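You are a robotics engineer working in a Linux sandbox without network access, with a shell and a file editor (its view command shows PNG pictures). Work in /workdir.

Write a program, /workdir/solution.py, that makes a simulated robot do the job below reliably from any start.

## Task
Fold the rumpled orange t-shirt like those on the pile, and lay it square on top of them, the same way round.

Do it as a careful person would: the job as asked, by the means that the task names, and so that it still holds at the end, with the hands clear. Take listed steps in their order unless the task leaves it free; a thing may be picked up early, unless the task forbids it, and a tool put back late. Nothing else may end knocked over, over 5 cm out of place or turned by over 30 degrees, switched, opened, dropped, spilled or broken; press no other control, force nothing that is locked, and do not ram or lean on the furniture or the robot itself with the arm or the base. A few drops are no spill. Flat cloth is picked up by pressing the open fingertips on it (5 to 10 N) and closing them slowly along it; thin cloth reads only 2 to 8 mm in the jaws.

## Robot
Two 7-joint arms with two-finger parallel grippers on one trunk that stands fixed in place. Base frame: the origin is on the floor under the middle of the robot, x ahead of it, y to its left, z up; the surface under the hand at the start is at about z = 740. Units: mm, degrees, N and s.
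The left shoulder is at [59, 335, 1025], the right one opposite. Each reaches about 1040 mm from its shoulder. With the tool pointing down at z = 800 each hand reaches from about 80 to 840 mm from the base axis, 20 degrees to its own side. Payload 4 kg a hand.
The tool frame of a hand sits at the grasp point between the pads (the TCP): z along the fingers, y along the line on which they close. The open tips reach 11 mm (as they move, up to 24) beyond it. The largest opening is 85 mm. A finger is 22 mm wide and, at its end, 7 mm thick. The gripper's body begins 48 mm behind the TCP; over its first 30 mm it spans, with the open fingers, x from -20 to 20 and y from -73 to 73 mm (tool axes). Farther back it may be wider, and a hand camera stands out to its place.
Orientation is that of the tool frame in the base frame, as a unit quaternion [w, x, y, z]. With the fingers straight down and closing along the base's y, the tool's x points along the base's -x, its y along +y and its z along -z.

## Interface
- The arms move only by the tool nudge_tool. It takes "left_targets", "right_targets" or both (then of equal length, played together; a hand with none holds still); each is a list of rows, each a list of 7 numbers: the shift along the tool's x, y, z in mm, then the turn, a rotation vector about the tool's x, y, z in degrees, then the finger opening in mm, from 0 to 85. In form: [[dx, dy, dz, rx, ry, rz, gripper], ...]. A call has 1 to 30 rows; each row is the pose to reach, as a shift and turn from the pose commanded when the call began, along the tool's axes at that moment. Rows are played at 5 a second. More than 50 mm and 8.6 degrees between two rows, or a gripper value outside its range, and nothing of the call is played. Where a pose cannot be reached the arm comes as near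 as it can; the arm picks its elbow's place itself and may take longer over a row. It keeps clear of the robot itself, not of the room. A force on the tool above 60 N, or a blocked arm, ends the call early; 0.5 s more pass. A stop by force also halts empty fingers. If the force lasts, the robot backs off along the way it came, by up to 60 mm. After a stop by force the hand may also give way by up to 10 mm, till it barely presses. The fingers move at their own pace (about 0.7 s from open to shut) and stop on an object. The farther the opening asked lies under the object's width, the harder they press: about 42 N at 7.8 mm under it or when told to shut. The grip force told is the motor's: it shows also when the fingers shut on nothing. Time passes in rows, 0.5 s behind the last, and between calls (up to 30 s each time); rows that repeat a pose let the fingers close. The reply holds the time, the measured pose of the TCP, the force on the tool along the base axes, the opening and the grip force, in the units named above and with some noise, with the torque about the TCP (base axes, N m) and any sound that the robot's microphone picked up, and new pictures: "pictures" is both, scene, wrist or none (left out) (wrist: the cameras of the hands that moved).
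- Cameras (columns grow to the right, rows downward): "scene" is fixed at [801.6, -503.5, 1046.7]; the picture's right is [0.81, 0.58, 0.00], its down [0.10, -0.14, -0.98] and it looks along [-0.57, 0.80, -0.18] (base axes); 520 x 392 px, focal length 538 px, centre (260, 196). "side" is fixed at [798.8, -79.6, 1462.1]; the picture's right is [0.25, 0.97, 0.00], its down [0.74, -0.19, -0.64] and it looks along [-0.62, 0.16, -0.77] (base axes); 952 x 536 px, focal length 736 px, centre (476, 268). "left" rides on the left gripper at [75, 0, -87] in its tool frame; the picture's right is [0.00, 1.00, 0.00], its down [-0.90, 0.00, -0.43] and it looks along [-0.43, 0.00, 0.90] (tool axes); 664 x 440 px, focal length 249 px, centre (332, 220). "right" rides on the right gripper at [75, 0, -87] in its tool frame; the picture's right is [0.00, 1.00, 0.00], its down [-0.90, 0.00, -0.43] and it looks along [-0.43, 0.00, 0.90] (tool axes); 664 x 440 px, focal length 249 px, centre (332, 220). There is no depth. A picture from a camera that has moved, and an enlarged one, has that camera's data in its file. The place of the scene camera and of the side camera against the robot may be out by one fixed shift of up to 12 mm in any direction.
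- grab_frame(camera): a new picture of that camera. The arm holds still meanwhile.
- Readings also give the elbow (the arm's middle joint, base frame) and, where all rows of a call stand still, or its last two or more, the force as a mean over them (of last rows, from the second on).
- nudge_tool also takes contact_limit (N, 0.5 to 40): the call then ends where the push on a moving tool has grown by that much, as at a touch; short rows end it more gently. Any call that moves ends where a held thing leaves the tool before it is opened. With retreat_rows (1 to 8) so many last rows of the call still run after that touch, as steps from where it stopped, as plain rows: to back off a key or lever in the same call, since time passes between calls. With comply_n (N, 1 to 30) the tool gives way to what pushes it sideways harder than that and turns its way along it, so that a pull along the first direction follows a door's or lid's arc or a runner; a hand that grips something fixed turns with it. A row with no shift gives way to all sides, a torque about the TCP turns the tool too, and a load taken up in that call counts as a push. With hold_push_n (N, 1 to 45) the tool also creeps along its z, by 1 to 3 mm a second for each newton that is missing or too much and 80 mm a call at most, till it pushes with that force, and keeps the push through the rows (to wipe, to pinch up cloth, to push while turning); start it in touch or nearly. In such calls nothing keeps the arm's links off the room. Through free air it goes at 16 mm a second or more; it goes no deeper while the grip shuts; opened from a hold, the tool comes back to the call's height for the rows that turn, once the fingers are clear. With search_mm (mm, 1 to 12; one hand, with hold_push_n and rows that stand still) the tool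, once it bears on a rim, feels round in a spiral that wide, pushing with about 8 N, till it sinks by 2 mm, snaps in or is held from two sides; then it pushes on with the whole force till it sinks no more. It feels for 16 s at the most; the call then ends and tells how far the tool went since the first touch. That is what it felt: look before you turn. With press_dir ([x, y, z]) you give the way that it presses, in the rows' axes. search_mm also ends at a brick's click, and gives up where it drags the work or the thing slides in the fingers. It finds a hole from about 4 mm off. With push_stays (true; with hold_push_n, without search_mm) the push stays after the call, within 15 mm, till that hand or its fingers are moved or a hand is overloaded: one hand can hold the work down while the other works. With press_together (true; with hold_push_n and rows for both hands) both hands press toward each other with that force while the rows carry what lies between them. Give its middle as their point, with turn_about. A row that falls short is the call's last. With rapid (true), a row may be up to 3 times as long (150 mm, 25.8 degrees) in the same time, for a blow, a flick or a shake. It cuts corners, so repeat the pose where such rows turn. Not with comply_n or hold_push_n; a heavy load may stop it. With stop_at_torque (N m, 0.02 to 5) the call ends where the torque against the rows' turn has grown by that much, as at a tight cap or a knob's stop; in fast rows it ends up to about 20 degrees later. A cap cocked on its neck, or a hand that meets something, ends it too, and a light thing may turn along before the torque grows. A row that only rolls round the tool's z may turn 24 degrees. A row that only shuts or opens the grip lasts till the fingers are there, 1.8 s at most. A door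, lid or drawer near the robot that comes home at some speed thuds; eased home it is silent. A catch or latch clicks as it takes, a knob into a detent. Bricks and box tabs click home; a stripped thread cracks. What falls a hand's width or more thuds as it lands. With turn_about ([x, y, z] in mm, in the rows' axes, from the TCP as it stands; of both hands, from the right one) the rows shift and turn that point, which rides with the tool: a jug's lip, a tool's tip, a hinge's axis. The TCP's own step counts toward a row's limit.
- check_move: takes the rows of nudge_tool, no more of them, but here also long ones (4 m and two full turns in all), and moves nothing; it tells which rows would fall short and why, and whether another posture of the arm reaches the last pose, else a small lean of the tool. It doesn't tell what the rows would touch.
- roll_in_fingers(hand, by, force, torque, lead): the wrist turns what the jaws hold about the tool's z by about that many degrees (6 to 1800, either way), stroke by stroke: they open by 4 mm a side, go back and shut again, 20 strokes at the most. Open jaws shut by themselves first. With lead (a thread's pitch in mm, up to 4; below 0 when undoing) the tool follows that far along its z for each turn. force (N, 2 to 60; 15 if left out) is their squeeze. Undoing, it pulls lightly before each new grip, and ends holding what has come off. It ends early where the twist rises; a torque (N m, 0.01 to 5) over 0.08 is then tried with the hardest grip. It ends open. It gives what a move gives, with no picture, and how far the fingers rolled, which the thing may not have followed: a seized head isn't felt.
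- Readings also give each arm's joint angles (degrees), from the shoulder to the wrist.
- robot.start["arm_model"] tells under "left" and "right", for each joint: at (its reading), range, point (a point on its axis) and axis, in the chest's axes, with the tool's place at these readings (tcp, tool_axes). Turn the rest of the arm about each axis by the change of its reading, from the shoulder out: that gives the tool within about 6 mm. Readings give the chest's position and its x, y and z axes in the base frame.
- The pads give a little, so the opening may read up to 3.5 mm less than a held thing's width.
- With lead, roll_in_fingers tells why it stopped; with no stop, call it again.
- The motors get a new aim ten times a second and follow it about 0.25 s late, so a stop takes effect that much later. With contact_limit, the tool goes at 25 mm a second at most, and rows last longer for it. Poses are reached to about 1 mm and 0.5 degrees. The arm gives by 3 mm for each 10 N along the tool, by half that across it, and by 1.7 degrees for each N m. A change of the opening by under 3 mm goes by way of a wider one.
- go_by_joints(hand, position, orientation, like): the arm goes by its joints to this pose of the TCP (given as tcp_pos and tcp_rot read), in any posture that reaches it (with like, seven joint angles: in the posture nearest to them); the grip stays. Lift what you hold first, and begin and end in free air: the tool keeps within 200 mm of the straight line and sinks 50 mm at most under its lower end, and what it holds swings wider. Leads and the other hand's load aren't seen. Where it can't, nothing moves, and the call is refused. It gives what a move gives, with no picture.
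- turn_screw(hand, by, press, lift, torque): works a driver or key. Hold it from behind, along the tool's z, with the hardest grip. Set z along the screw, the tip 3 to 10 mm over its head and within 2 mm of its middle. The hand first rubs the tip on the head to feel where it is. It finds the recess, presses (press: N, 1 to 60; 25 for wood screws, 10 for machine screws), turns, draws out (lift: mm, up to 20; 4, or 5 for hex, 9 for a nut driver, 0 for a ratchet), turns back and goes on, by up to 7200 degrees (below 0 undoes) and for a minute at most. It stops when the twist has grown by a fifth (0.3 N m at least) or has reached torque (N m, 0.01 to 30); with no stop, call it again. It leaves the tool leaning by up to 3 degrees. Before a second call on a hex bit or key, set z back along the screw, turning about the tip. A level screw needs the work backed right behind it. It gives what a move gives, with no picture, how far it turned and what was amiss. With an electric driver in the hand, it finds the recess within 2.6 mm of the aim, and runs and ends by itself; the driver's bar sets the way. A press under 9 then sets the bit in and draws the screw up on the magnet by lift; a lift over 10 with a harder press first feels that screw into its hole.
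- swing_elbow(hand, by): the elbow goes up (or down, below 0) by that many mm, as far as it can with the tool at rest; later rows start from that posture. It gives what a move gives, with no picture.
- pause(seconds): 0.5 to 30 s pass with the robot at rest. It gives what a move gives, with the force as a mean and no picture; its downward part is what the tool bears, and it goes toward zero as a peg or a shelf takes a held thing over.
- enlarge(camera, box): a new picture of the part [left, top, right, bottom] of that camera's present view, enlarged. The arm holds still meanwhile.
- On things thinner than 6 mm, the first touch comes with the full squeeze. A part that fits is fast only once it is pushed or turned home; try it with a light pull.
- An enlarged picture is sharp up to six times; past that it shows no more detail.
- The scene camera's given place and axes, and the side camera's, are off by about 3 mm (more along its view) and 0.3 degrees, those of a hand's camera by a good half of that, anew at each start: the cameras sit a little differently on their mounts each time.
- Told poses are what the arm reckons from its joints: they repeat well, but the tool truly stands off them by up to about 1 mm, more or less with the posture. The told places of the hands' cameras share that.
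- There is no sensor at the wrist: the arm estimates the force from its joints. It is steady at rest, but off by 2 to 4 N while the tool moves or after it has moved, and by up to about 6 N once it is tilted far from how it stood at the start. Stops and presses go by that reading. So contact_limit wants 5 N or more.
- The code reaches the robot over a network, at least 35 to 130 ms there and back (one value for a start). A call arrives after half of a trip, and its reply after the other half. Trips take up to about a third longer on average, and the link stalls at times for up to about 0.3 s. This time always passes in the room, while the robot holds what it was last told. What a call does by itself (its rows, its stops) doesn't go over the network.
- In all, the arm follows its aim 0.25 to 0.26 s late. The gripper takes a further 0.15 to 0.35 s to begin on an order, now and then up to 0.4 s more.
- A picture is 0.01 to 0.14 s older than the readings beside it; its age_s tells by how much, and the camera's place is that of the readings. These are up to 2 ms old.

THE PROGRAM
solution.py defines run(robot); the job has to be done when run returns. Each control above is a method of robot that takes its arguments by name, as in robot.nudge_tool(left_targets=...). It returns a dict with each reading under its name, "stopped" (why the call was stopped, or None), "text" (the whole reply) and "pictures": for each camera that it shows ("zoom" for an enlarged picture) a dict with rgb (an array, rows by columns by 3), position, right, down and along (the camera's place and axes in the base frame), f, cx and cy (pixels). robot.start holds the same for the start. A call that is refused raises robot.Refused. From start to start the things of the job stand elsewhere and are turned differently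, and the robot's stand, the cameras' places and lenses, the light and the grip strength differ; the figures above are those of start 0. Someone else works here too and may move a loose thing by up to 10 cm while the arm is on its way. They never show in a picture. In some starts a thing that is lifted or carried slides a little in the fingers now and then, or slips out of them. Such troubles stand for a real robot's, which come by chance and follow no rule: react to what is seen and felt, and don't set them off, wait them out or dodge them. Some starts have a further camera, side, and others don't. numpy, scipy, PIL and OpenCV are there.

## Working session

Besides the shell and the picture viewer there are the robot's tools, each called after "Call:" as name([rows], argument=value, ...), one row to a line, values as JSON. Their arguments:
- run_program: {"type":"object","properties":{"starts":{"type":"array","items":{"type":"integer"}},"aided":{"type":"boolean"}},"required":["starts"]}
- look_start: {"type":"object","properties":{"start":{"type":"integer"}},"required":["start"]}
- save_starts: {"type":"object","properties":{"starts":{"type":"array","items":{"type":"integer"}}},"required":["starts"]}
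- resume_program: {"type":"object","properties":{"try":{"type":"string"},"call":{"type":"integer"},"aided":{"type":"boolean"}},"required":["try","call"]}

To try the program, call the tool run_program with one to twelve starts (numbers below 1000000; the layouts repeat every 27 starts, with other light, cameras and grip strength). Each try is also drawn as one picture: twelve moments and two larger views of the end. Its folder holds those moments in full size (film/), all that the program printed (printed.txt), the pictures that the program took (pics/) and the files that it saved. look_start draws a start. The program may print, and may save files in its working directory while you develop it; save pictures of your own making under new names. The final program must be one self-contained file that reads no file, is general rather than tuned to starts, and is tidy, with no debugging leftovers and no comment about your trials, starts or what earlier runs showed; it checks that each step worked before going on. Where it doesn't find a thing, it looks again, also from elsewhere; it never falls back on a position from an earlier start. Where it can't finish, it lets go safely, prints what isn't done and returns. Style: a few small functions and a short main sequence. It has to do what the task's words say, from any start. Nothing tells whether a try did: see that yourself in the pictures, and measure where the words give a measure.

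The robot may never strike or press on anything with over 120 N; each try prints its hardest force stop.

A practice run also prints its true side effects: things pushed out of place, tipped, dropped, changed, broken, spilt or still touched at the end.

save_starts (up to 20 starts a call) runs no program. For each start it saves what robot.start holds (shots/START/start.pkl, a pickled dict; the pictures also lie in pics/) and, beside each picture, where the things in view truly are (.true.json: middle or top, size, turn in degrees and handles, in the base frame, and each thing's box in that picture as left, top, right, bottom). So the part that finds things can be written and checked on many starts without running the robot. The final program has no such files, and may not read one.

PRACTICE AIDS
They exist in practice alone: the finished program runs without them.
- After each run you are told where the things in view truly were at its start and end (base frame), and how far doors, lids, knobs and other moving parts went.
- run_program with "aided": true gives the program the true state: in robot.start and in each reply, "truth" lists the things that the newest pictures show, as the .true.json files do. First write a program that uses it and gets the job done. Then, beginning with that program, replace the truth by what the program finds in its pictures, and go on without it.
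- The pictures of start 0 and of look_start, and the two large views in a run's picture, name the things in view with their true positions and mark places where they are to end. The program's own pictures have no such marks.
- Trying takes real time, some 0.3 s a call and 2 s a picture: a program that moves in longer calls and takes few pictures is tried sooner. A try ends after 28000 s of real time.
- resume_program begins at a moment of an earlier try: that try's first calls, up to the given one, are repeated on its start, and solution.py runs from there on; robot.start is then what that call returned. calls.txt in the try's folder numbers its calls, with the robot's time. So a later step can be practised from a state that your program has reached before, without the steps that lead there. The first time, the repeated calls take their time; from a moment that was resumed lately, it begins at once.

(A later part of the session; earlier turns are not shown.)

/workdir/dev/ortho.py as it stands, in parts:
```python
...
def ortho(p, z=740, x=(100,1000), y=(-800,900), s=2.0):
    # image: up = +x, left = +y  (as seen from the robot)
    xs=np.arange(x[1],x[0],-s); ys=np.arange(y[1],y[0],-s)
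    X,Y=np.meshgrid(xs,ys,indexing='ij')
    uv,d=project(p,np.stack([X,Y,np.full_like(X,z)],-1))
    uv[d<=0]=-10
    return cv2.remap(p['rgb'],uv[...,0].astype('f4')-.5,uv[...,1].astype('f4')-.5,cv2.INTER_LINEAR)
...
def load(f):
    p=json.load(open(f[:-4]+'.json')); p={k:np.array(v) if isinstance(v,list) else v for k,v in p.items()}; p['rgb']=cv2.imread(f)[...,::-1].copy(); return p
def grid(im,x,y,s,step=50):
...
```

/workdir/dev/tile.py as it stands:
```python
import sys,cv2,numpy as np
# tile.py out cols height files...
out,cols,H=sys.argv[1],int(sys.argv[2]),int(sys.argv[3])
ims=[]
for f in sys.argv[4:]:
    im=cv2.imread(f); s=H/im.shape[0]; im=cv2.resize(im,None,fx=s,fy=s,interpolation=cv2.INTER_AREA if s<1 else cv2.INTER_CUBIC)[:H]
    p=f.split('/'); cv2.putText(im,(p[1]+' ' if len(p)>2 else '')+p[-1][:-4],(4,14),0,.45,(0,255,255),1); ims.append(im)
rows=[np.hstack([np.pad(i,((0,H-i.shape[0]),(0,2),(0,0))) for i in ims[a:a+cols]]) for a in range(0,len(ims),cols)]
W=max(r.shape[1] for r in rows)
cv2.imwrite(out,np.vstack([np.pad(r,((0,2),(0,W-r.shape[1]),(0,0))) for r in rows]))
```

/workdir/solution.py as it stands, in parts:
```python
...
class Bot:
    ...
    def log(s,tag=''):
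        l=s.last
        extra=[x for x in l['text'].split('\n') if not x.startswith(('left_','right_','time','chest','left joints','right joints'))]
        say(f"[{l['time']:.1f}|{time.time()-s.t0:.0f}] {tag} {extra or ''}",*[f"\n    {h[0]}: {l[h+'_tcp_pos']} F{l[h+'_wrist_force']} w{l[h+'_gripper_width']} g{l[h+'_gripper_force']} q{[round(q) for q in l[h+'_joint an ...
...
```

View /workdir/runs/013_start22/film.png

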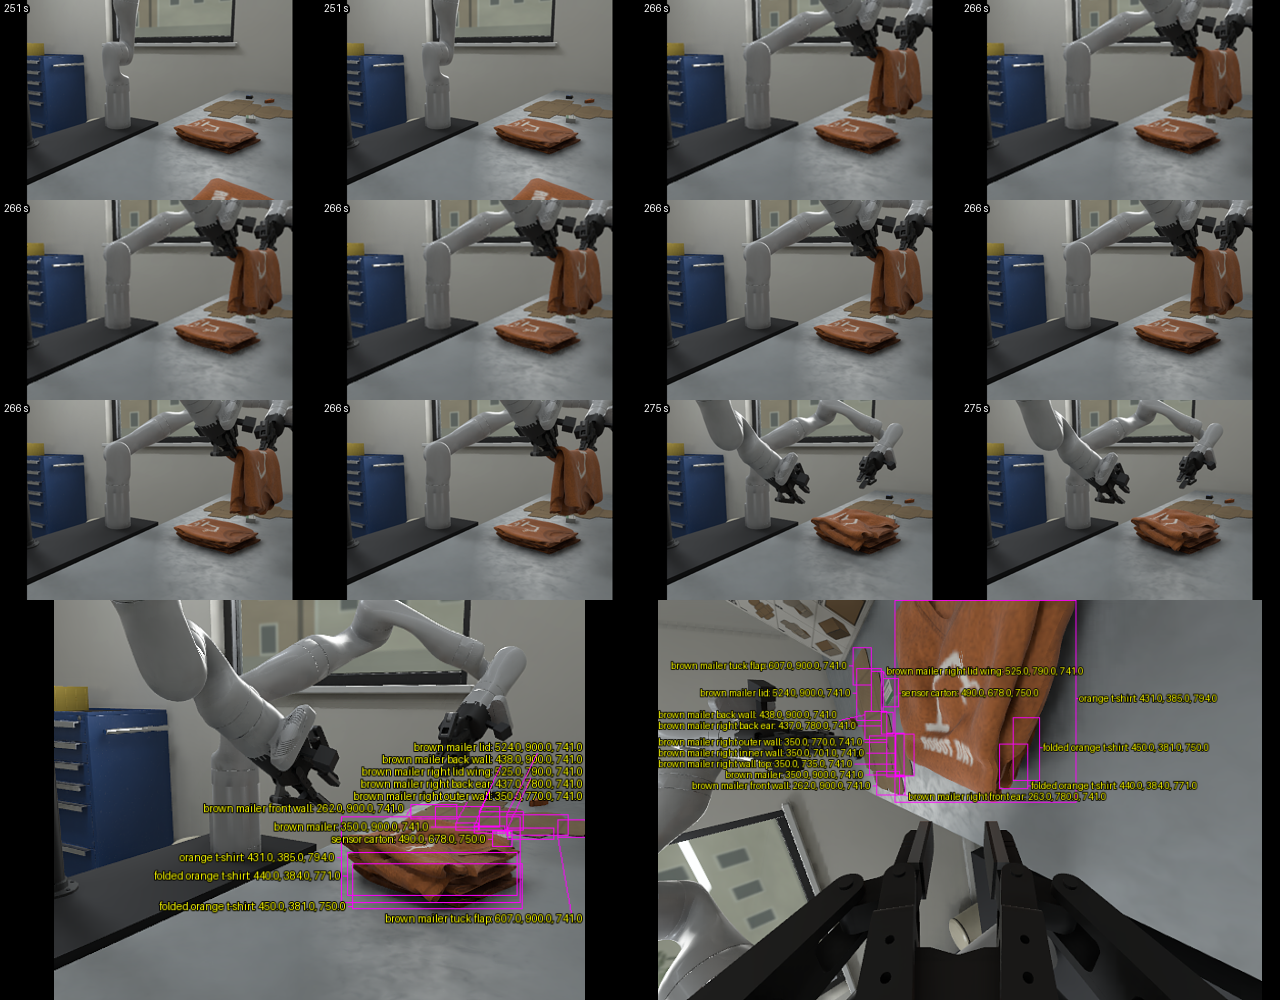

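View /workdir/start0/pics/000_side.png

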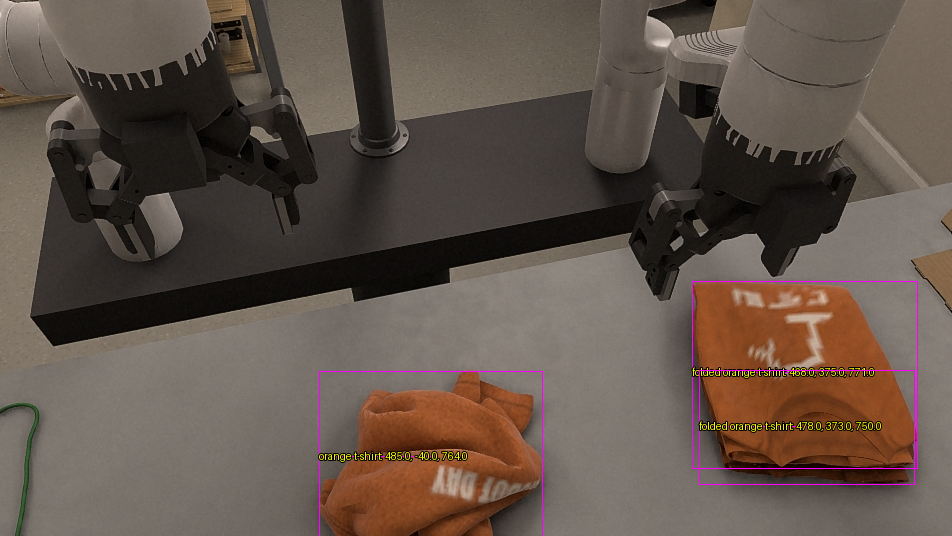

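```bash
cd /workdir && cat dev/e2.py dev/e3.py dev/e5.py; for r in 004_start0 004_start13 004_start21 004_start22 005_start22 006_start22 007_start22; do echo $r; ls runs/$r | grep -v -e film -e pics | tr '\n' ' '; echo; done
```

```text
def run(robot):
    b=Bot(robot); T=b.truth
    c=np.array(T['own_corners'][3][:2]); d=unit(np.array(T['neck'][:2])-c); d=Rot.from_euler('z',-35,degrees=True).apply([*d,0])[:2]
    b.move(right=dict(p=[400,-400,1100]))
    b.pinch(left=(c+22*d,[-d[1],d[0]]))
    b.move(left=[dict(z=900),dict(p=[520,-100,1330],yaw=90),dict(p=[520,-250,1320])]); b.log('high')
    b.move(left=[dict(p=[520,-150,1180]),dict(p=[520,120,860]),dict(p=[520,240,790])]); b.log('laid')
    b.move(right=dict(p=[480,-150,1100],tilt=(-10,0))); b.pic('right','laid',box=[166,40,498,260])
    T=b.truth
    c=np.array(T['own_corners'][2][:2]); d=unit(np.array(T['neck'][:2])-c)
    b.pinch(right=(c+15*d,[-d[1],d[0]]),steps=(0,))
    b.move(left=[dict(p=[520,200,1000]),dict(p=[600,200,1280])],right=[dict(z=1000),dict(p=[600,-280,1280],yaw=-90)]); b.log('up')
    b.pic('scene','up'); b.pic('side')
    b.move(**{h:[dict(p=[800,y,1240]),dict(p=[740,y,1130]),dict(p=[450,y,830]),dict(p=[370,y,780])] for h,y in (('left',200),('right',-280))}); b.log('down')
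    b.move(**{h:[dict(g=40),dict(z=860)] for h in HANDS})
    b.move(left=dict(p=[400,450,1100]),right=dict(p=[520,-40,1250],yaw=0,g=85)); b.log('look'); b.pic('right','flat'); b.pic('right','',box=[132,0,532,265])
def lay(b,w,y0,L=450):
    b.move(**{h:[dict(p=[820,y0+SIDE[h]*w/2,TABLE+L+30]),dict(p=[760,y0+SIDE[h]*w/2,TABLE+L-60]),dict(p=[450,y0+SIDE[h]*w/2,830]),dict(p=[330,y0+SIDE[h]*w/2,778])] for h in HANDS}); b.log('down')
    b.release()
def run(robot):
    b=Bot(robot); unwind(b)
    b.look('a',-50); T=b.truth
    c=np.array(T['own_corners'])[:2,:2]; c=c[np.argsort(-c[:,1])]; u=unit(c[0]-c[1]); n=np.array([-u[1],u[0]])
    b.pinch(left=(c[0]-10*u+12*n,n),right=(c[1]+0*u+5*n,n),near=90)
    b.move(**{h:[dict(p=[560,-80+130*SIDE[h],950],yaw=90*SIDE[h]),dict(p=[560,-80+130*SIDE[h],1260])] for h in HANDS}); b.log('up')
    w=b.stretch(360)-6; b.pic('scene','up')
    lay(b,w,-80); b.look('hem',-80); T=b.truth
    c=np.array(T['own_corners'])[:2,:2]; c=c[np.argsort(-c[:,1])]; u=unit(c[0]-c[1]); n=np.array([-u[1],u[0]]); k=np.array(T['neck'][:2])
    b.pinch(left=(k+140*u+45*n,n),right=(k-140*u+45*n,n),near=90)
    b.move(**{h:[dict(p=[560,-80+130*SIDE[h],950],yaw=90*SIDE[h]),dict(p=[560,-80+130*SIDE[h],1260])] for h in HANDS}); b.log('up')
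    w=b.stretch(400)-6; b.pic('scene','up')
    lay(b,w,-80,410); b.look('sh',-80)
def frame(T):
    c=np.array(T['own_corners'])[:,:2]; k=np.array(T['neck'][:2]); n=unit(k-c[:2].mean(0)); u=np.array([-n[1],n[0]]); u*=np.sign(u[1])
    return k,n,u,c[:2][np.argsort(-c[:2,1])],c[2:][np.argsort(-c[2:,1])]
def run(robot):
    b=Bot(robot); y0=-50
    k,n,u,hem,sl=frame(b.truth)
    b.pinch(left=(np.array([668-12,140-14.]),-u),right=(np.array([681-12,-189+14.]),u))
    b.move(**{h:[dict(p=[560,y0+135*SIDE[h],950],yaw=180*SIDE[h]),dict(p=[400,y0+135*SIDE[h],1230])] for h in HANDS}); b.log('up')
    w=b.stretch(400)-6; b.pic('scene','up')
    b.move(**{h:[dict(p=[x,y0+SIDE[h]*w/2,z]) for x,z in ((260,1210),(330,1130),(650,810),(760,765))] for h in HANDS}); b.log('down')
    b.release(); b.look('hem',-60)
    k,n,u,hem,sl=frame(b.truth)
    b.pinch(left=(sl[0]-12*u-12*n,-u),right=(sl[1]+12*u-12*n,u))
    b.move(step=15,**{h:[dict(z=760),dict(xy=k-85*n+SIDE[h]*u*232)] for h in HANDS}); b.log('spread'); b.release()
    b.look('sl',-60)
004_start0
calls.txt printed.txt solution.py 
004_start13
calls.txt printed.txt solution.py 
004_start21
calls.txt printed.txt solution.py 
004_start22
calls.txt printed.txt solution.py 
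005_start22
calls.txt log.txt o01_a_l.png o01_a_r.png o02_hem_l.png o02_hem_r.png o03_sh_l.png o03_sh_r.png printed.txt solution.py 
006_start22
calls.txt log.txt o01_sl_l.png o01_sl_r.png o02_sh_l.png o02_sh_r.png printed.txt solution.py 
007_start22
calls.txt log.txt o01_hem_l.png o01_hem_r.png o02_sl_l.png o02_sl_r.png printed.txt solution.py 
```

```bash
cd /workdir && python3 dev/tile.py v/a.png 3 380 runs/005_start22/o01_a_r.png runs/005_start22/o02_hem_r.png runs/005_start22/o03_sh_r.png runs/006_start22/o02_sh_r.png runs/007_start22/o01_hem_r.png runs/007_start22/o02_sl_r.png; ls runs/*/ | head -100 | tr '\n' ' '; du -sh runs shots; df -h . | tail -1
```

```text
runs/003_start0/: calls.txt film film.png pics printed.txt solution.py  runs/004_start0/: calls.txt film film.png pics printed.txt solution.py  runs/004_start13/: calls.txt film film.png pics printed.txt solution.py  runs/004_start21/: calls.txt film film.png pics printed.txt solution.py  runs/004_start22/: calls.txt film film.png pics printed.txt solution.py  runs/005_start22/: calls.txt film film.png log.txt o01_a_l.png o01_a_r.png o02_hem_l.png o02_hem_r.png o03_sh_l.png o03_sh_r.png pics printed.txt solution.py  runs/006_start22/: calls.txt film film.png log.txt o01_sl_l.png o01_sl_r.png o02_sh_l.png o02_sh_r.png pics printed.txt solution.py  runs/007_start22/: calls.txt film film.png log.txt o01_hem_l.png o01_hem_r.png o02_sl_l.png o02_sl_r.png pics printed.txt solution.py  runs/008_start22/: calls.txt film film.png log.txt o01_0_l.png o01_0_r.png o02_rightsleeve_l.png o02_rightsleeve_r.png o03_righthem_l.png o03_righthem_r.png o04_lefthem_l.png o04_lefthem_r.png o05_leftsleeve_l.png o05_leftsleeve_r.png pics printed.txt solution.py  115M	runs
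159M	shots
/dev/vda        252G  1.7G   80G   3% /
```

View /workdir/v/a.png

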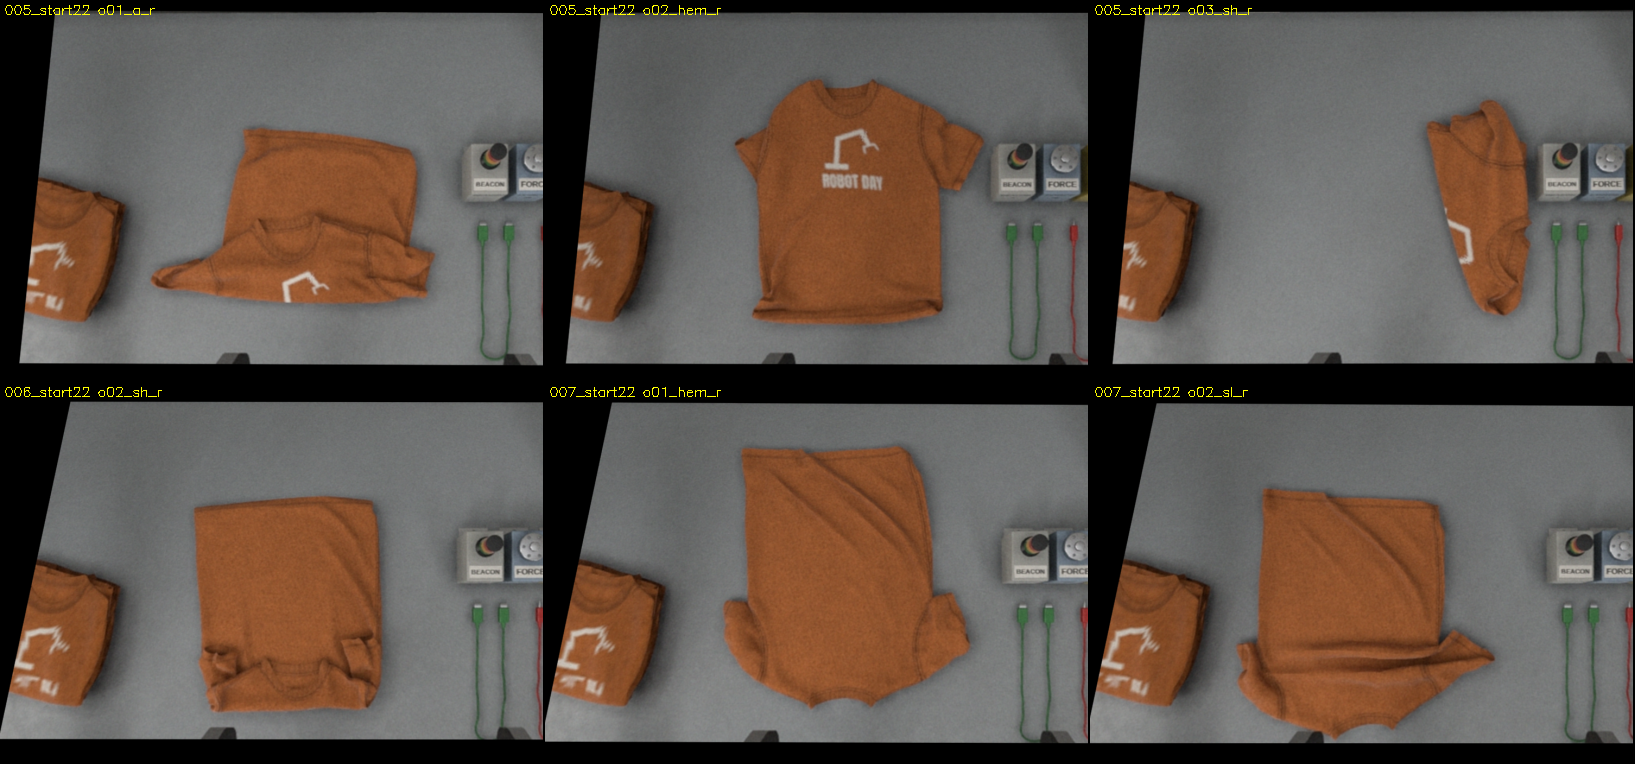

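```bash
cd /workdir && ls runs/004_start0/pics runs/003_start0/pics | tr '\n' ' '; python3 - <<'P'
import sys,glob,cv2,numpy as np,json,pickle
sys.path.insert(0,'dev')
from ortho import *
rows=[]
for s in (0,13,21,22):
    ims=[]
    st=pickle.load(open(f'shots/{s}/start.pkl','rb'))
    T=None
    for f in glob.glob(f'shots/{s}/pics/*.true.json'):
        d=json.load(open(f)); d=d if isinstance(d,list) else d.get('things',d)
        for t in d:
            if t['name']=='orange t-shirt': T=t
    print(s,T)
    for f in sorted(glob.glob(f'runs/004_start{s}/pics/*zoom.png')):
        ims.append(grid(ortho(load(f),745,(200,900),(-450,450),2.),(200,900),(-450,450),2.,100))
    rows.append(np.hstack(ims))
W=max(r.shape[1] for r in rows); rows=[np.pad(r,((0,0),(0,W-r.shape[1]),(0,0))) for r in rows]
cv2.imwrite('v/a.png',np.vstack([np.hstack(rows[:2]),np.hstack(rows[2:])])[...,::-1])
P
```

```text
runs/003_start0/pics: 000_left.json 000_left.png 000_right.json 000_right.png 000_scene.json 000_scene.png 000_side.json 000_side.png 002_left.json 002_left.png 003_right.json 003_right.png 004_zoom.json 004_zoom.png 005_zoom.json 005_zoom.png 013_left.json 013_left.png 015_right.json 015_right.png 017_scene.json 017_scene.png 018_side.json 018_side.png 019_left.json 019_left.png 021_right.json 021_right.png  runs/004_start0/pics: 000_left.json 000_left.png 000_right.json 000_right.png 000_scene.json 000_scene.png 000_side.json 000_side.png 010_zoom.json 010_zoom.png 015_scene.json 015_scene.png 016_side.json 016_side.png 022_right.json 022_right.png 023_zoom.json 023_zoom.png 0 {'name': 'orange t-shirt', 'centre': [485.0, -40.0, 764.0], 'corners': [[368.0, -79.0, 744.0], [495.0, -152.0, 753.0], [598.0, 3.0, 742.0], [426.0, 88.0, 753.0]], 'top_z': 810.0, 'own_corners': [[416.0, -38.0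, 741.0], [442.0, -39.0, 742.0], [509.0, -91.0, 741.0], [432.0, 81.0, 741.0]], 'lies_open': 0.21, 'neck': [540.0, 0.0, 742.0], 'box': [97, 43, 259, 211]}
13 {'name': 'orange t-shirt', 'centre': [481.0, -15.0, 764.0], 'corners': [[383.0, -90.0, 744.0], [527.0, -117.0, 753.0], [573.0, 64.0, 742.0], [382.0, 87.0, 753.0]], 'top_z': 810.0, 'own_corners': [[415.0, -35.0, 741.0], [439.0, -29.0, 742.0], [520.0, -55.0, 741.0], [390.0, 82.0, 741.0]], 'lies_open': 0.2, 'neck': [519.0, 41.0, 742.0], 'box': [141, 121, 265, 247]}
21 {'name': 'orange t-shirt', 'centre': [514.0, 12.0, 764.0], 'corners': [[408.0, -50.0, 744.0], [546.0, -96.0, 753.0], [616.0, 77.0, 742.0], [430.0, 125.0, 753.0]], 'top_z': 810.0, 'own_corners': [[446.0, 0.0, 741.0], [472.0, 3.0, 742.0], [548.0, -34.0, 741.0], [437.0, 120.0, 741.0]], 'lies_open': 0.21, 'neck': [560.0, 62.0, 742.0], 'box': [103, 101, 241, 239]}Traceback (most recent call last):
  File "<stdin>", line 16, in <module>
    return _nx.concatenate(arrs, 1, dtype=dtype, casting=casting)
           ~~~~~~~~~~~~~~~^^^^^^^^^^^^^^^^^^^^^^^^^^^^^^^^^^^^^^^
ValueError: need at least one array to concatenate
```

View /workdir/v/a.png

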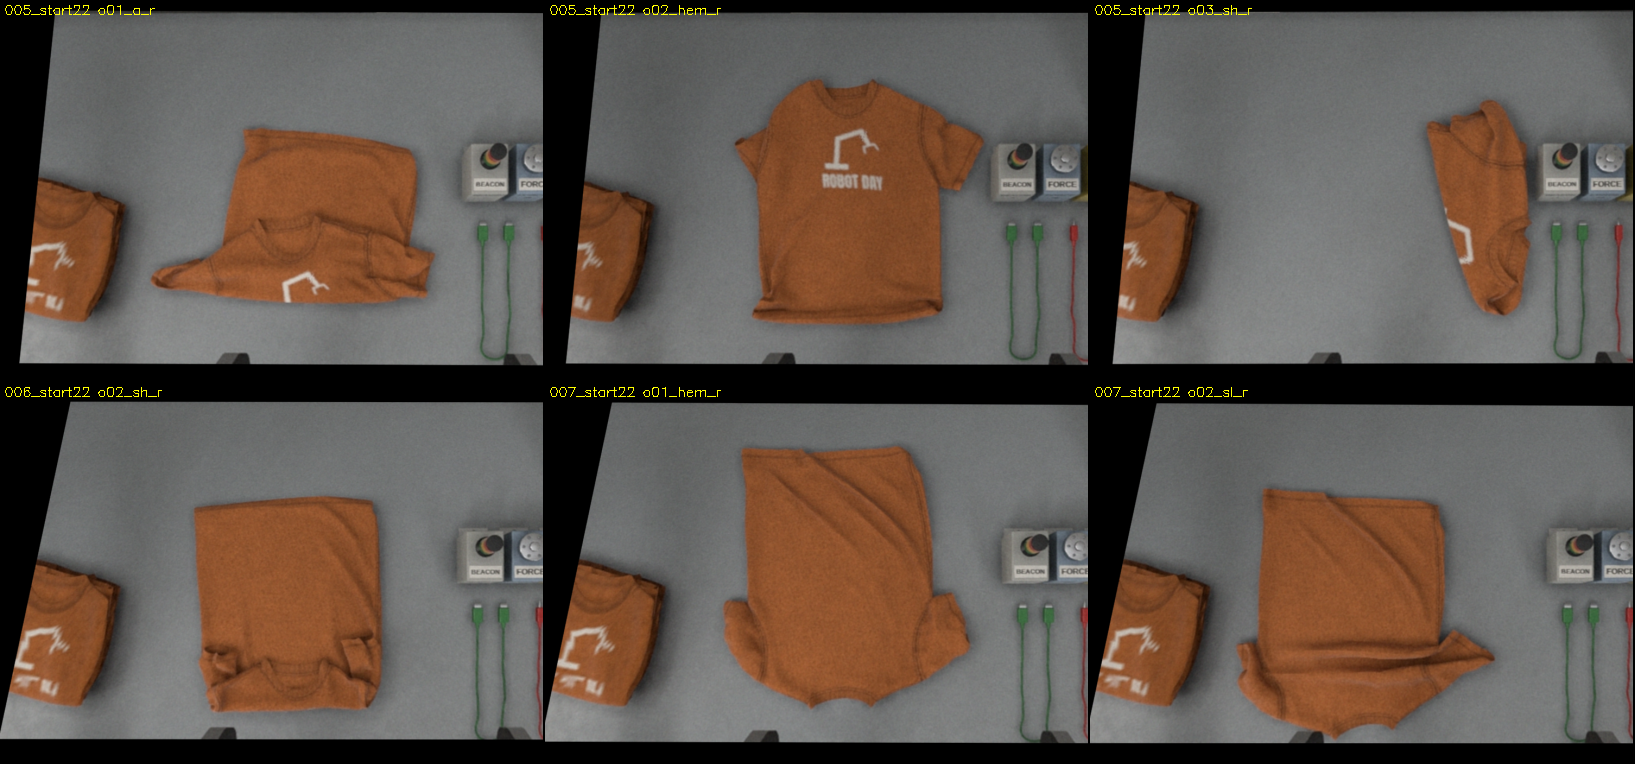

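```bash
cd /workdir && python3 - <<'P'
import sys,glob,cv2,numpy as np,json,pickle
sys.path.insert(0,'dev')
from ortho import *
ims=[]
for s in range(27):
    T={}
    for f in glob.glob(f'shots/{s}/pics/*.true.json'):
        d=json.load(open(f)); d=d if isinstance(d,list) else d.get('things',d)
        for t in d:
            c=t.get('centre') or t.get('middle') or t.get('top')
            if t['name']=='orange t-shirt': T['heap']=c
            if t['name']=='folded orange t-shirt' and c[2]>760: T['pile']=c; T['yaw']=[v for k,v in t.items() if 'turn' in k or 'yaw' in k]
            if 'green' in t['name'] and 'plug' in t['name'] and c[1]>T.get('plug',[0,-1e9])[1]: T['plug']=c
    print(s,{k:[int(x) for x in v[:2]] for k,v in sorted(T.items())})
    st=pickle.load(open(f'shots/{s}/start.pkl','rb'))
    ims.append(cv2.resize(st['pictures']['right']['rgb'][:300],(266,120),interpolation=cv2.INTER_AREA))
ims+=[ims[0]*0]*3
cv2.imwrite('v/a.png',np.vstack([np.hstack(ims[i:i+5]) for i in range(0,30,5)])[...,::-1])
P
grep -h -A2 -e unwind -e home runs/005_start22/log.txt runs/007_start22/log.txt | cut -c1-150 | head -24
```

```text
0 {'heap': [485, -40], 'pile': [468, 375], 'yaw': [-104]}
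1 {'heap': [441, 24], 'pile': [424, 302], 'plug': [471, -441], 'yaw': [-105]}
2 {'heap': [551, 86], 'pile': [504, 452], 'yaw': [-112]}
3 {'heap': [444, 299], 'pile': [541, 629], 'plug': [521, -141], 'yaw': [-103]}
4 {'heap': [557, -25], 'pile': [576, 413], 'plug': [621, -441], 'yaw': [-105]}
5 {'heap': [446, 75], 'pile': [377, 320], 'plug': [471, -441], 'yaw': [-90]}
6 {'heap': [603, -45], 'pile': [666, 405], 'yaw': [-96]}
7 {'heap': [559, 86], 'pile': [462, 475], 'yaw': [-90]}
8 {'heap': [551, -149], 'pile': [529, 209], 'plug': [571, -591], 'yaw': [-64]}
9 {'heap': [566, 96], 'pile': [489, 441], 'plug': [571, -391], 'yaw': [-79]}
10 {'heap': [537, 45], 'pile': [570, 448], 'yaw': [-91]}
11 {'heap': [362, 130], 'pile': [388, 510], 'plug': [471, -341], 'yaw': [-85]}
12 {'heap': [581, -13], 'pile': [567, 310], 'plug': [621, -441], 'yaw': [-117]}
13 {'heap': [481, -15], 'pile': [395, 428], 'yaw': [-90]}
14 {'heap': [549, -193], 'pile': [506, 69], 'yaw': [-95]}
15 {'heap': [607, -165], 'pile': [559, 105], 'yaw': [-63]}
16 {'heap': [544, 53], 'pile': [478, 334], 'plug': [521, -441], 'yaw': [-115]}
17 {'heap': [576, -15], 'pile': [557, 295], 'plug': [571, -491], 'yaw': [-86]}
18 {'heap': [431, 76], 'pile': [442, 501], 'plug': [521, -341], 'yaw': [-92]}
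19 {'heap': [594, -81], 'pile': [531, 227], 'yaw': [-79]}
20 {'heap': [492, -78], 'pile': [488, 351], 'plug': [471, -491], 'yaw': [-83]}
21 {'heap': [514, 12], 'pile': [537, 391], 'plug': [521, -391], 'yaw': [-104]}
22 {'heap': [454, -1], 'pile': [440, 384], 'yaw': [-102]}
23 {'heap': [568, 95], 'pile': [582, 455], 'plug': [571, -391], 'yaw': [-74]}
24 {'heap': [537, 183], 'pile': [572, 443], 'plug': [571, -291], 'yaw': [-75]}
25 {'heap': [611, -21], 'plug': [621, -441]}
26 {'heap': [567, 103], 'pile': [597, 487], 'plug': [571, -291], 'yaw': [-82]}
[54.0|4] unwind  
    l: [400.1, 229.9, 1200.2] F[1.2, -1.9, 0.0] w39.7 g0.0 q[0, -4, -18, 84, 4, 86, -18] 
    r: [521.5, -41.4, 1245.4] F[0.3, 0.6, -2.2] w85.1 g0.1 q[10, 30, -57, 42, 33, 101, 133]
[62.3|10] unwind  
    l: [400.2, 229.9, 1200.2] F[-2.1, -1.5, 0.4] w39.7 g0.0 q[0, -4, -18, 84, 4, 86, -18] 
    r: [400.4, -230.3, 1199.8] F[0.1, 0.3, -0.4] w85.1 g0.0 q[3, -4, -16, 84, 4, 86, -19]
[63.9|11] home  
    l: [370.4, 100.5, 1283.0] F[-1.7, -1.5, -1.2] w85.1 g0.1 q[17, 4, -35, 62, 18, 101, -46] 
    r: [369.7, -199.8, 1283.2] F[1.1, -0.7, -1.8] w85.1 g0.0 q[6, -6, -21, 71, 7, 97, -26]
--
[86.6|103] home  
    l: [370.8, 69.0, 1283.2] F[-0.7, -0.8, 2.5] w85.1 g0.2 q[42, 7, -12, 58, 18, 102, -48] 
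    r: [371.3, -228.7, 1282.4] F[0.5, 0.2, -0.6] w85.1 g0.0 q[-21, -9, -35, 72, 0, 96, -14]
--
[112.6|208] home  
    l: [370.4, 69.0, 1282.6] F[0.5, -1.6, 1.9] w85.1 g0.1 q[62, 6, 12, 59, 14, 101, -45] 
    r: [372.1, -229.4, 1282.8] F[0.7, 0.1, -1.8] w85.1 g0.0 q[-68, -20, -52, 72, -21, 100, 8]
--
[162.1|131] home  
    l: [444.0, 71.2, 1283.4] F[-0.1, -0.4, -3.2] w85.1 g0.0 q[38, 15, -2, 46, 9, 104, -37] 
    r: [442.8, -189.1, 1283.1] F[0.8, 0.1, -0.7] w85.1 g0.0 q[3, 10, -29, 54, 12, 105, -27]
--
[180.4|232] home  
    l: [445.3, 67.3, 1281.7] F[-1.6, -1.7, 0.8] w84.8 g0.1 q[37, 16, -5, 45, 11, 105, -37] 
```

View /workdir/v/a.png

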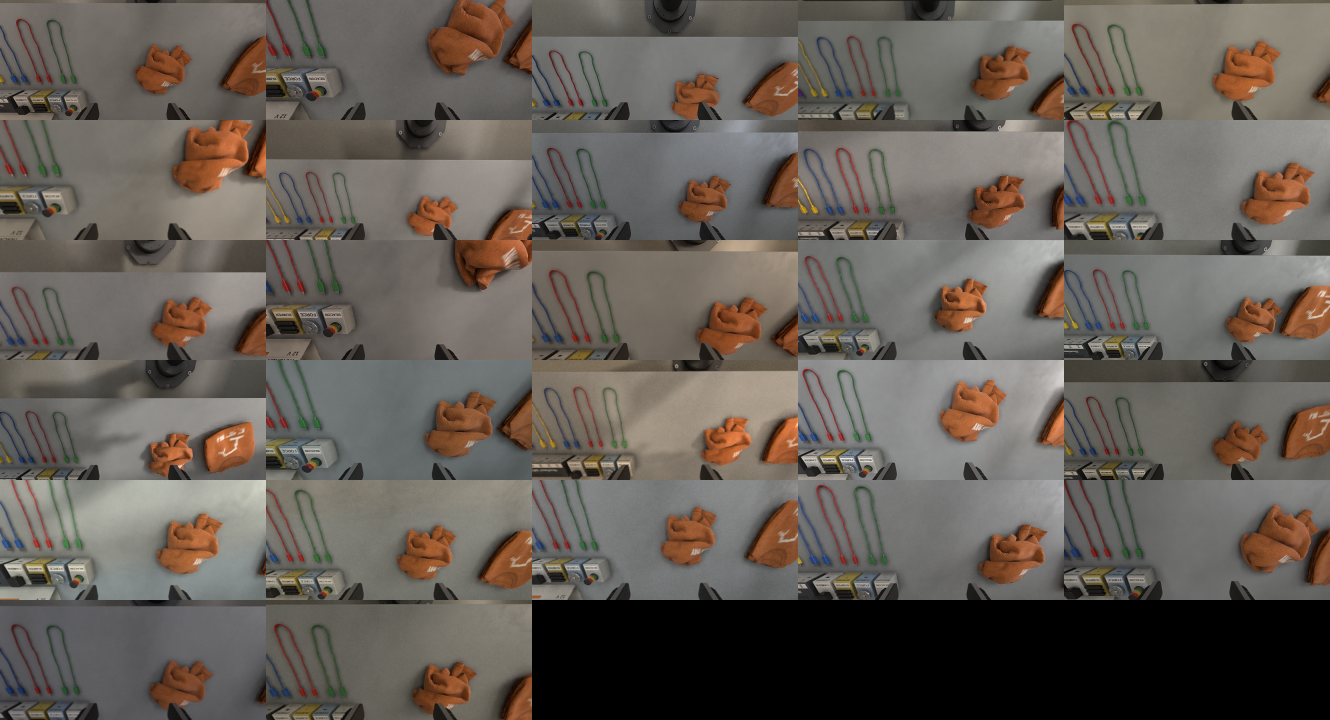

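```bash
cd /workdir && python3 - <<'P'
import pickle,numpy as np,cv2,json,glob
from scipy.spatial.transform import Rotation as R
mx=[];
for s in range(0,29):
    st=pickle.load(open(f'shots/{s}/start.pkl','rb'))
    for h in ('left','right'):
        p=st['pictures'][h]; w,x,y,z=st[h+'_tcp_rot']; r=R.from_quat([x,y,z,w]).inv()
        if s%5==0 and h=='left': print(s,p['rgb'].shape,round(p['f']),p['cx'],p['cy'],r.apply(np.array(p['position'])-st[h+'_tcp_pos']).round(),r.apply(p['along']).round(2))
        mx.append(cv2.resize(p['rgb'],(664,440)))
mx=np.array(mx)
cv2.imwrite('v/a.png',cv2.resize(np.hstack([mx[4],mx.mean(0).astype('u1')]),None,fx=.7,fy=.7)[...,::-1])
print(open(glob.glob('runs/007_start22/pics/*zoom.json')[0]).read())
P
```

```text
0 (440, 664, 3) 249 332.0 220.0 [ 75.   0. -87.] [-0.43 -0.    0.9 ]
5 (440, 664, 3) 249 332.0 220.0 [ 75.   0. -87.] [-0.43 -0.    0.9 ]
10 (440, 664, 3) 249 332.0 220.0 [ 74.  -0. -87.] [-0.43 -0.    0.9 ]
15 (440, 664, 3) 249 332.0 220.0 [ 75.   0. -87.] [-0.43 -0.    0.9 ]
20 (440, 664, 3) 249 332.0 220.0 [ 75.  -0. -87.] [-0.43 -0.    0.9 ]
25 (440, 664, 3) 249 332.0 220.0 [ 75.  -0. -87.] [-0.43 -0.    0.9 ]
{"position": [495.6, -188.2, 1385.9], "right": [-0.0037, -1.0, -0.0022], "down": [-0.9789, 0.0032, 0.2045], "along": [-0.2045, 0.0029, -0.9789], "f": 414.0, "cx": 415.0, "cy": 365.2, "age_s": 0.051}
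```

View /workdir/v/a.png

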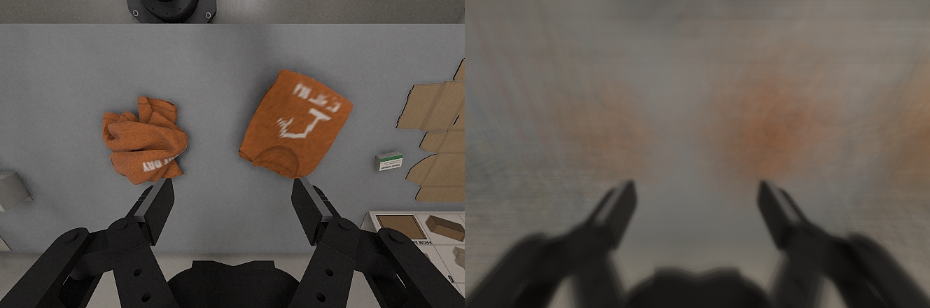

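```bash
cd /workdir && mkdir -p src && cat > src/1_arms.py <<'E'
"""Spread out a rumpled t-shirt, fold it like those on the pile and lay it on top of them.

Lengths are in mm and angles in degrees. A hand's place is that of its shut fingertips; its
tilt is a vector in the table's plane that tells which way the fingers lean, and how far.
"""
from dataclasses import dataclass
from itertools import combinations

import cv2
import numpy as np
from scipy import ndimage
from scipy.spatial.transform import Rotation

HANDS = ("left", "right")
SIDE = {"left": 1, "right": -1}
TABLE = 740.0
TIP = 24.0                              # from the TCP to the shut fingertips
UPPER_ARM, FOREARM, HAND = 420.0, 314.0, 334.0
EASY_POSTURE = [0, 15, -25, 55, 10, 100, -30]
FIELDS = {"xy": slice(0, 2), "z": 2, "yaw": 3, "tilt": slice(4, 6), "grip": 6}

BODY_WIDTH, BODY_LENGTH, SLEEVE_SPAN = 334.0, 472.0, 500.0

CELL = 2.0                              # size of a cell in the top view of the table
GRID = np.stack(np.mgrid[100:1000:CELL, -900:1000:CELL], -1)


class Setback(Exception):
    """A step did not work."""


def unit(v):
    return np.asarray(v, float) / max(np.linalg.norm(v), 1e-9)


def distance(a, b):
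    return np.linalg.norm(np.subtract(a, b), axis=-1)


def direction(angle):
    return np.array([np.cos(np.radians(angle)), np.sin(np.radians(angle))])


def heading(v):
    return np.degrees(np.arctan2(v[1], v[0]))


def wrapped(angle):
    return (angle + 180) % 360 - 180


@dataclass
class Frame:
    """Axes on the table: the first at `angle` from the base's x, the second to the left of it."""
    origin: np.ndarray
    angle: float

    @property
    def axes(self):
        return np.array([direction(self.angle), direction(self.angle + 90)])

    def at(self, ahead, left=0.0):
        return self.origin + np.array([ahead, left]) @ self.axes

    def local(self, points):
        return (points - self.origin) @ self.axes.T


# ---------------------------------------------------------------- moving the arms

def leaning(tilt):
    return Rotation.from_rotvec([tilt[1], -tilt[0], 0], degrees=True)


def orientation(pose):
    """At yaw 0 the fingers close along y and the hand's camera is on the far side."""
    return leaning(pose[4:6]) * Rotation.from_euler("xz", [180, pose[3]], degrees=True)


def within_reach(hand, pose, along=None):
    """The pose, leant (along a given line, if that helps) as little as the arm needs to reach it."""
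    tip = pose[:3] - [59, 335 * SIDE[hand], 1025]
    out = unit(tip[:2])
    if along is not None and abs(out @ along) > 0.6:
        out = along * np.sign(out @ along)
    pose = pose.copy()
    for _ in range(300):
        lean = np.radians(np.linalg.norm(pose[4:6]))
        fingers = np.append(unit(pose[4:6]) * np.sin(lean), -np.cos(lean))
        wrist = tip - HAND * fingers
        span = np.linalg.norm(wrist)
        if span < 275:
            pose[4:6] -= 0.25 * out
        elif span > 705 or np.degrees(np.arccos(wrist @ fingers / span) - np.arccos(
                (span ** 2 + FOREARM ** 2 - UPPER_ARM ** 2) / (2 * span * FOREARM))) > 105:
            pose[4:6] += 0.25 * out
        else:
            break
    return pose


def in_steps(starts, ends, step, turn):
    """Poses for each hand from its start to its end, at most `step` and `turn` apart."""
    count = int(max(distance(starts[h][:3], ends[h][:3]) for h in ends) / step) + 1
    while True:
        poses = {h: [within_reach(h, p) for p in np.linspace(starts[h], ends[h], count + 1)[1:]] for h in ends}
        widest = max(np.degrees((orientation(a).inv() * orientation(b)).magnitude())
                     for h in ends for a, b in zip([starts[h]] + poses[h], poses[h]))
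        if widest <= turn or count > 60:
            return poses
        count = int(count * widest / turn) + 1


class Arms:
    """Both arms. A pose is the array x, y, z, yaw, tilt (two numbers), grip."""

    def __init__(self, robot):
        self.robot = robot
        self.reading = robot.start
        self.grip = {h: min(85.0, robot.start[h + "_gripper_width"]) for h in HANDS}

    def call(self, tool, **arguments):
        try:
            self.reading = getattr(self.robot, tool)(**arguments)
        except self.robot.Refused as refusal:
            raise Setback(f"a move was refused: {refusal}")
        dev_call(self, tool, arguments)  #dev
        if self.reading["stopped"] and "contact_limit" not in arguments:
            raise Setback(f"a move was stopped: {self.reading['stopped']}")

    def tool(self, hand):
        turn = Rotation.from_quat(np.roll(self.reading[hand + "_tcp_rot"], -1))
        return np.array(self.reading[hand + "_tcp_pos"], float), turn

    def pose(self, hand):
        tcp, turn = self.tool(hand)
        fingers = turn.apply([0, 0, 1])
        tilt = unit(fingers[:2]) * np.degrees(np.arccos(min(1.0, -fingers[2])))
        yaw = heading((leaning(tilt).inv() * turn).apply([1, 0, 0]))
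        return np.array([*(tcp + TIP * fingers), yaw, *tilt, self.grip[hand]])

    def place(self, hand):
        return self.pose(hand)[:2]

    def holding(self, least=1.2):
        return [h for h in HANDS if self.grip[h] == 0 and self.reading[h + "_gripper_width"] > least]

    def rows(self, hand, poses):
        tcp, turn = self.tool(hand)
        return [[*turn.inv().apply(p[:3] - orientation(p).apply([0, 0, TIP]) - tcp).tolist(),
                 *(turn.inv() * orientation(p)).as_rotvec(degrees=True).tolist(), float(p[6])] for p in poses]

    def move(self, ways, step=44, **options):
        """Move the hands together through waypoints, each a dict of the FIELDS that change."""
        now = {h: self.pose(h) for h in ways}
        path = {h: [] for h in ways}
        for index in range(max(map(len, ways.values()))):
            goal = {h: now[h].copy() for h in ways}
            for hand, way in ways.items():
                for field, value in way[min(index, len(way) - 1)].items():
                    goal[hand][FIELDS[field]] = value
                goal[hand] = within_reach(hand, goal[hand])
            for hand, poses in in_steps(now, goal, step, 22 if options.get("rapid") else 8).items():
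                path[hand] += poses
            now = goal
        for first in range(0, max(map(len, path.values())), 30):
            part = {h: path[h][first:first + 30] for h in ways}
            self.grip.update({h: part[h][-1][6] for h in ways})
            self.call("nudge_tool", **{h + "_targets": self.rows(h, part[h]) for h in ways}, **options)
            if self.reading["stopped"]:
                return
            if "hold_push_n" not in options and any(distance(part[h][-1][:3], self.pose(h)[:3]) > 20 for h in ways):
                raise Setback("an arm fell short of its aim")

    def unwind(self, hand, pose):
        """Go to a pose in free air by the joints, into an easy posture."""
        pose = within_reach(hand, pose)
        turn = orientation(pose)
        self.call("go_by_joints", hand=hand, position=(pose[:3] - turn.apply([0, 0, TIP])).tolist(),
                  orientation=np.roll(turn.as_quat(), 1).tolist(), like=EASY_POSTURE)

    def is_wound_up(self, hand):
        return np.abs(np.subtract(self.reading[hand + "_joint angles"], EASY_POSTURE))[:5].max() > 60

    def picture(self, hand):
        return self.robot.grab_frame(camera=hand)["pictures"][hand]
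E
cat > src/2_see.py <<'E'


# ---------------------------------------------------------------- seeing

def colours_at(picture, places, z):
    """What a hand camera shows of a grid of places at height z; NaN where they are hidden."""
    rays = np.dstack([places, np.full(places.shape[:2], z)]) - picture["position"]
    depth = np.maximum(rays @ picture["along"], 1.0)
    right, down = rays @ picture["right"] / depth, rays @ picture["down"] / depth
    column, row = (np.float32(picture[c] + picture["f"] * v - 0.5) for c, v in (("cx", right), ("cy", down)))
    smooth = cv2.GaussianBlur(np.float32(picture["rgb"]) + 1, (0, 0), 0.7)
    colours = cv2.remap(smooth, column, row, cv2.INTER_LINEAR, borderValue=[np.nan] * 3)
    behind_fingers = (down > 0.09) & (abs(right) > 0.3) & (abs(right) < 0.36 + 1.6 * down)
    colours[behind_fingers | (down > 0.52)] = np.nan
    return colours


def redness(view):
    return (view[..., 0] - view[..., 1]) / view.sum(-1)


def top_view(picture, z):
    """The GRID at height z, in colours relative to the table's."""
    view = colours_at(picture, GRID, z)
    below = view[(abs(GRID - [600, picture["position"][1]]) < [250, 600]).all(-1) & np.isfinite(view[..., 0])]
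    return view / np.median(below[redness(below) <= np.percentile(redness(below), 60)], 0)


def disc(radius):
    return cv2.getStructuringElement(cv2.MORPH_ELLIPSE, (2 * int(radius / CELL) + 1,) * 2)


def morph(mask, operation, radius):
    return cv2.morphologyEx(np.uint8(mask), operation, disc(radius)) > 0


def cloth_and_print(pictures, z):
    """Masks of the orange cloth that all pictures agree on, and of the white print on it."""
    views = [top_view(picture, z) for picture in pictures]
    orange = np.fmin.reduce([redness(view) for view in views]) > 0.14
    cloth = morph(ndimage.binary_fill_holes(morph(orange, cv2.MORPH_CLOSE, 6)), cv2.MORPH_OPEN, 6)
    white = np.fmax.reduce([view[..., 2] for view in views]) > 0.9
    return cloth, white & morph(cloth, cv2.MORPH_ERODE, 8)


def outline(mask):
    contour = max(cv2.findContours(np.uint8(mask), cv2.RETR_EXTERNAL, cv2.CHAIN_APPROX_NONE)[0], key=len)
    return GRID[contour[:, 0, 1], contour[:, 0, 0]]


@dataclass
class Packet(Frame):
    """A folded shirt. The origin is its middle and the first axis points to its collar."""
    length: float
    width: float
    fullness: float

    def covers(self, points, margin):
        return (abs(self.local(points)) < np.array([self.length, self.width]) / 2 + margin).all(-1)


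def fit_packet(mask, printed):
    """The rectangle that fits the mask. The chest print lies at the end away from the collar."""
    points, rim = GRID[mask], outline(mask)
    middle, size, angle = cv2.minAreaRect(np.float32(rim))
    collar = middle - GRID[mask & printed].mean(0) if (mask & printed).any() else [1, 0]
    frame = Frame(np.array(middle), wrapped(angle + 90 * np.round((heading(collar) - angle) / 90)))
    rim = frame.local(rim)
    half, edges, slopes = abs(rim).max(0), [], []
    for axis in (0, 1):
        for sign in (1, -1):
            edge = rim[(rim[:, axis] * sign > 0) & (abs(rim[:, 1 - axis]) < 0.7 * half[1 - axis])]
            edges.append(sign * np.percentile(sign * edge[:, axis], 65))
            slopes.append(np.polyfit(edge[:, 1 - axis], edge[:, axis], 1)[0] * (1 if axis else -1))
    top, bottom, left, right = edges
    return Packet(frame.at((top + bottom) / 2, (left + right) / 2), frame.angle + np.degrees(np.mean(slopes)),
                  top - bottom + CELL, left - right + CELL, len(points) * CELL ** 2 / np.prod(np.add(size, CELL)))


def find_packets(cloth, printed):
    """A rectangle fitted to each lump of cloth; lumps that barely touch are told apart."""
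    cores, count = ndimage.label(ndimage.distance_transform_edt(cloth) * CELL > 50)
    gap, nearest = ndimage.distance_transform_edt(cores == 0, return_indices=True)
    lumps = cores[tuple(nearest)] * (cloth & (gap * CELL < 80))
    return [fit_packet(lumps == k, printed) for k in range(1, count + 1)]


def top_of(packet, pictures):
    """The height at which both hand cameras agree best on the packet's pattern."""
    places = packet.origin + np.stack(np.mgrid[-90:90:CELL, -80:80:CELL], -1) @ packet.axes

    def agreement(z):
        a, b = (colours_at(picture, places, z)[..., 2] for picture in pictures)
        seen = np.isfinite(a + b)
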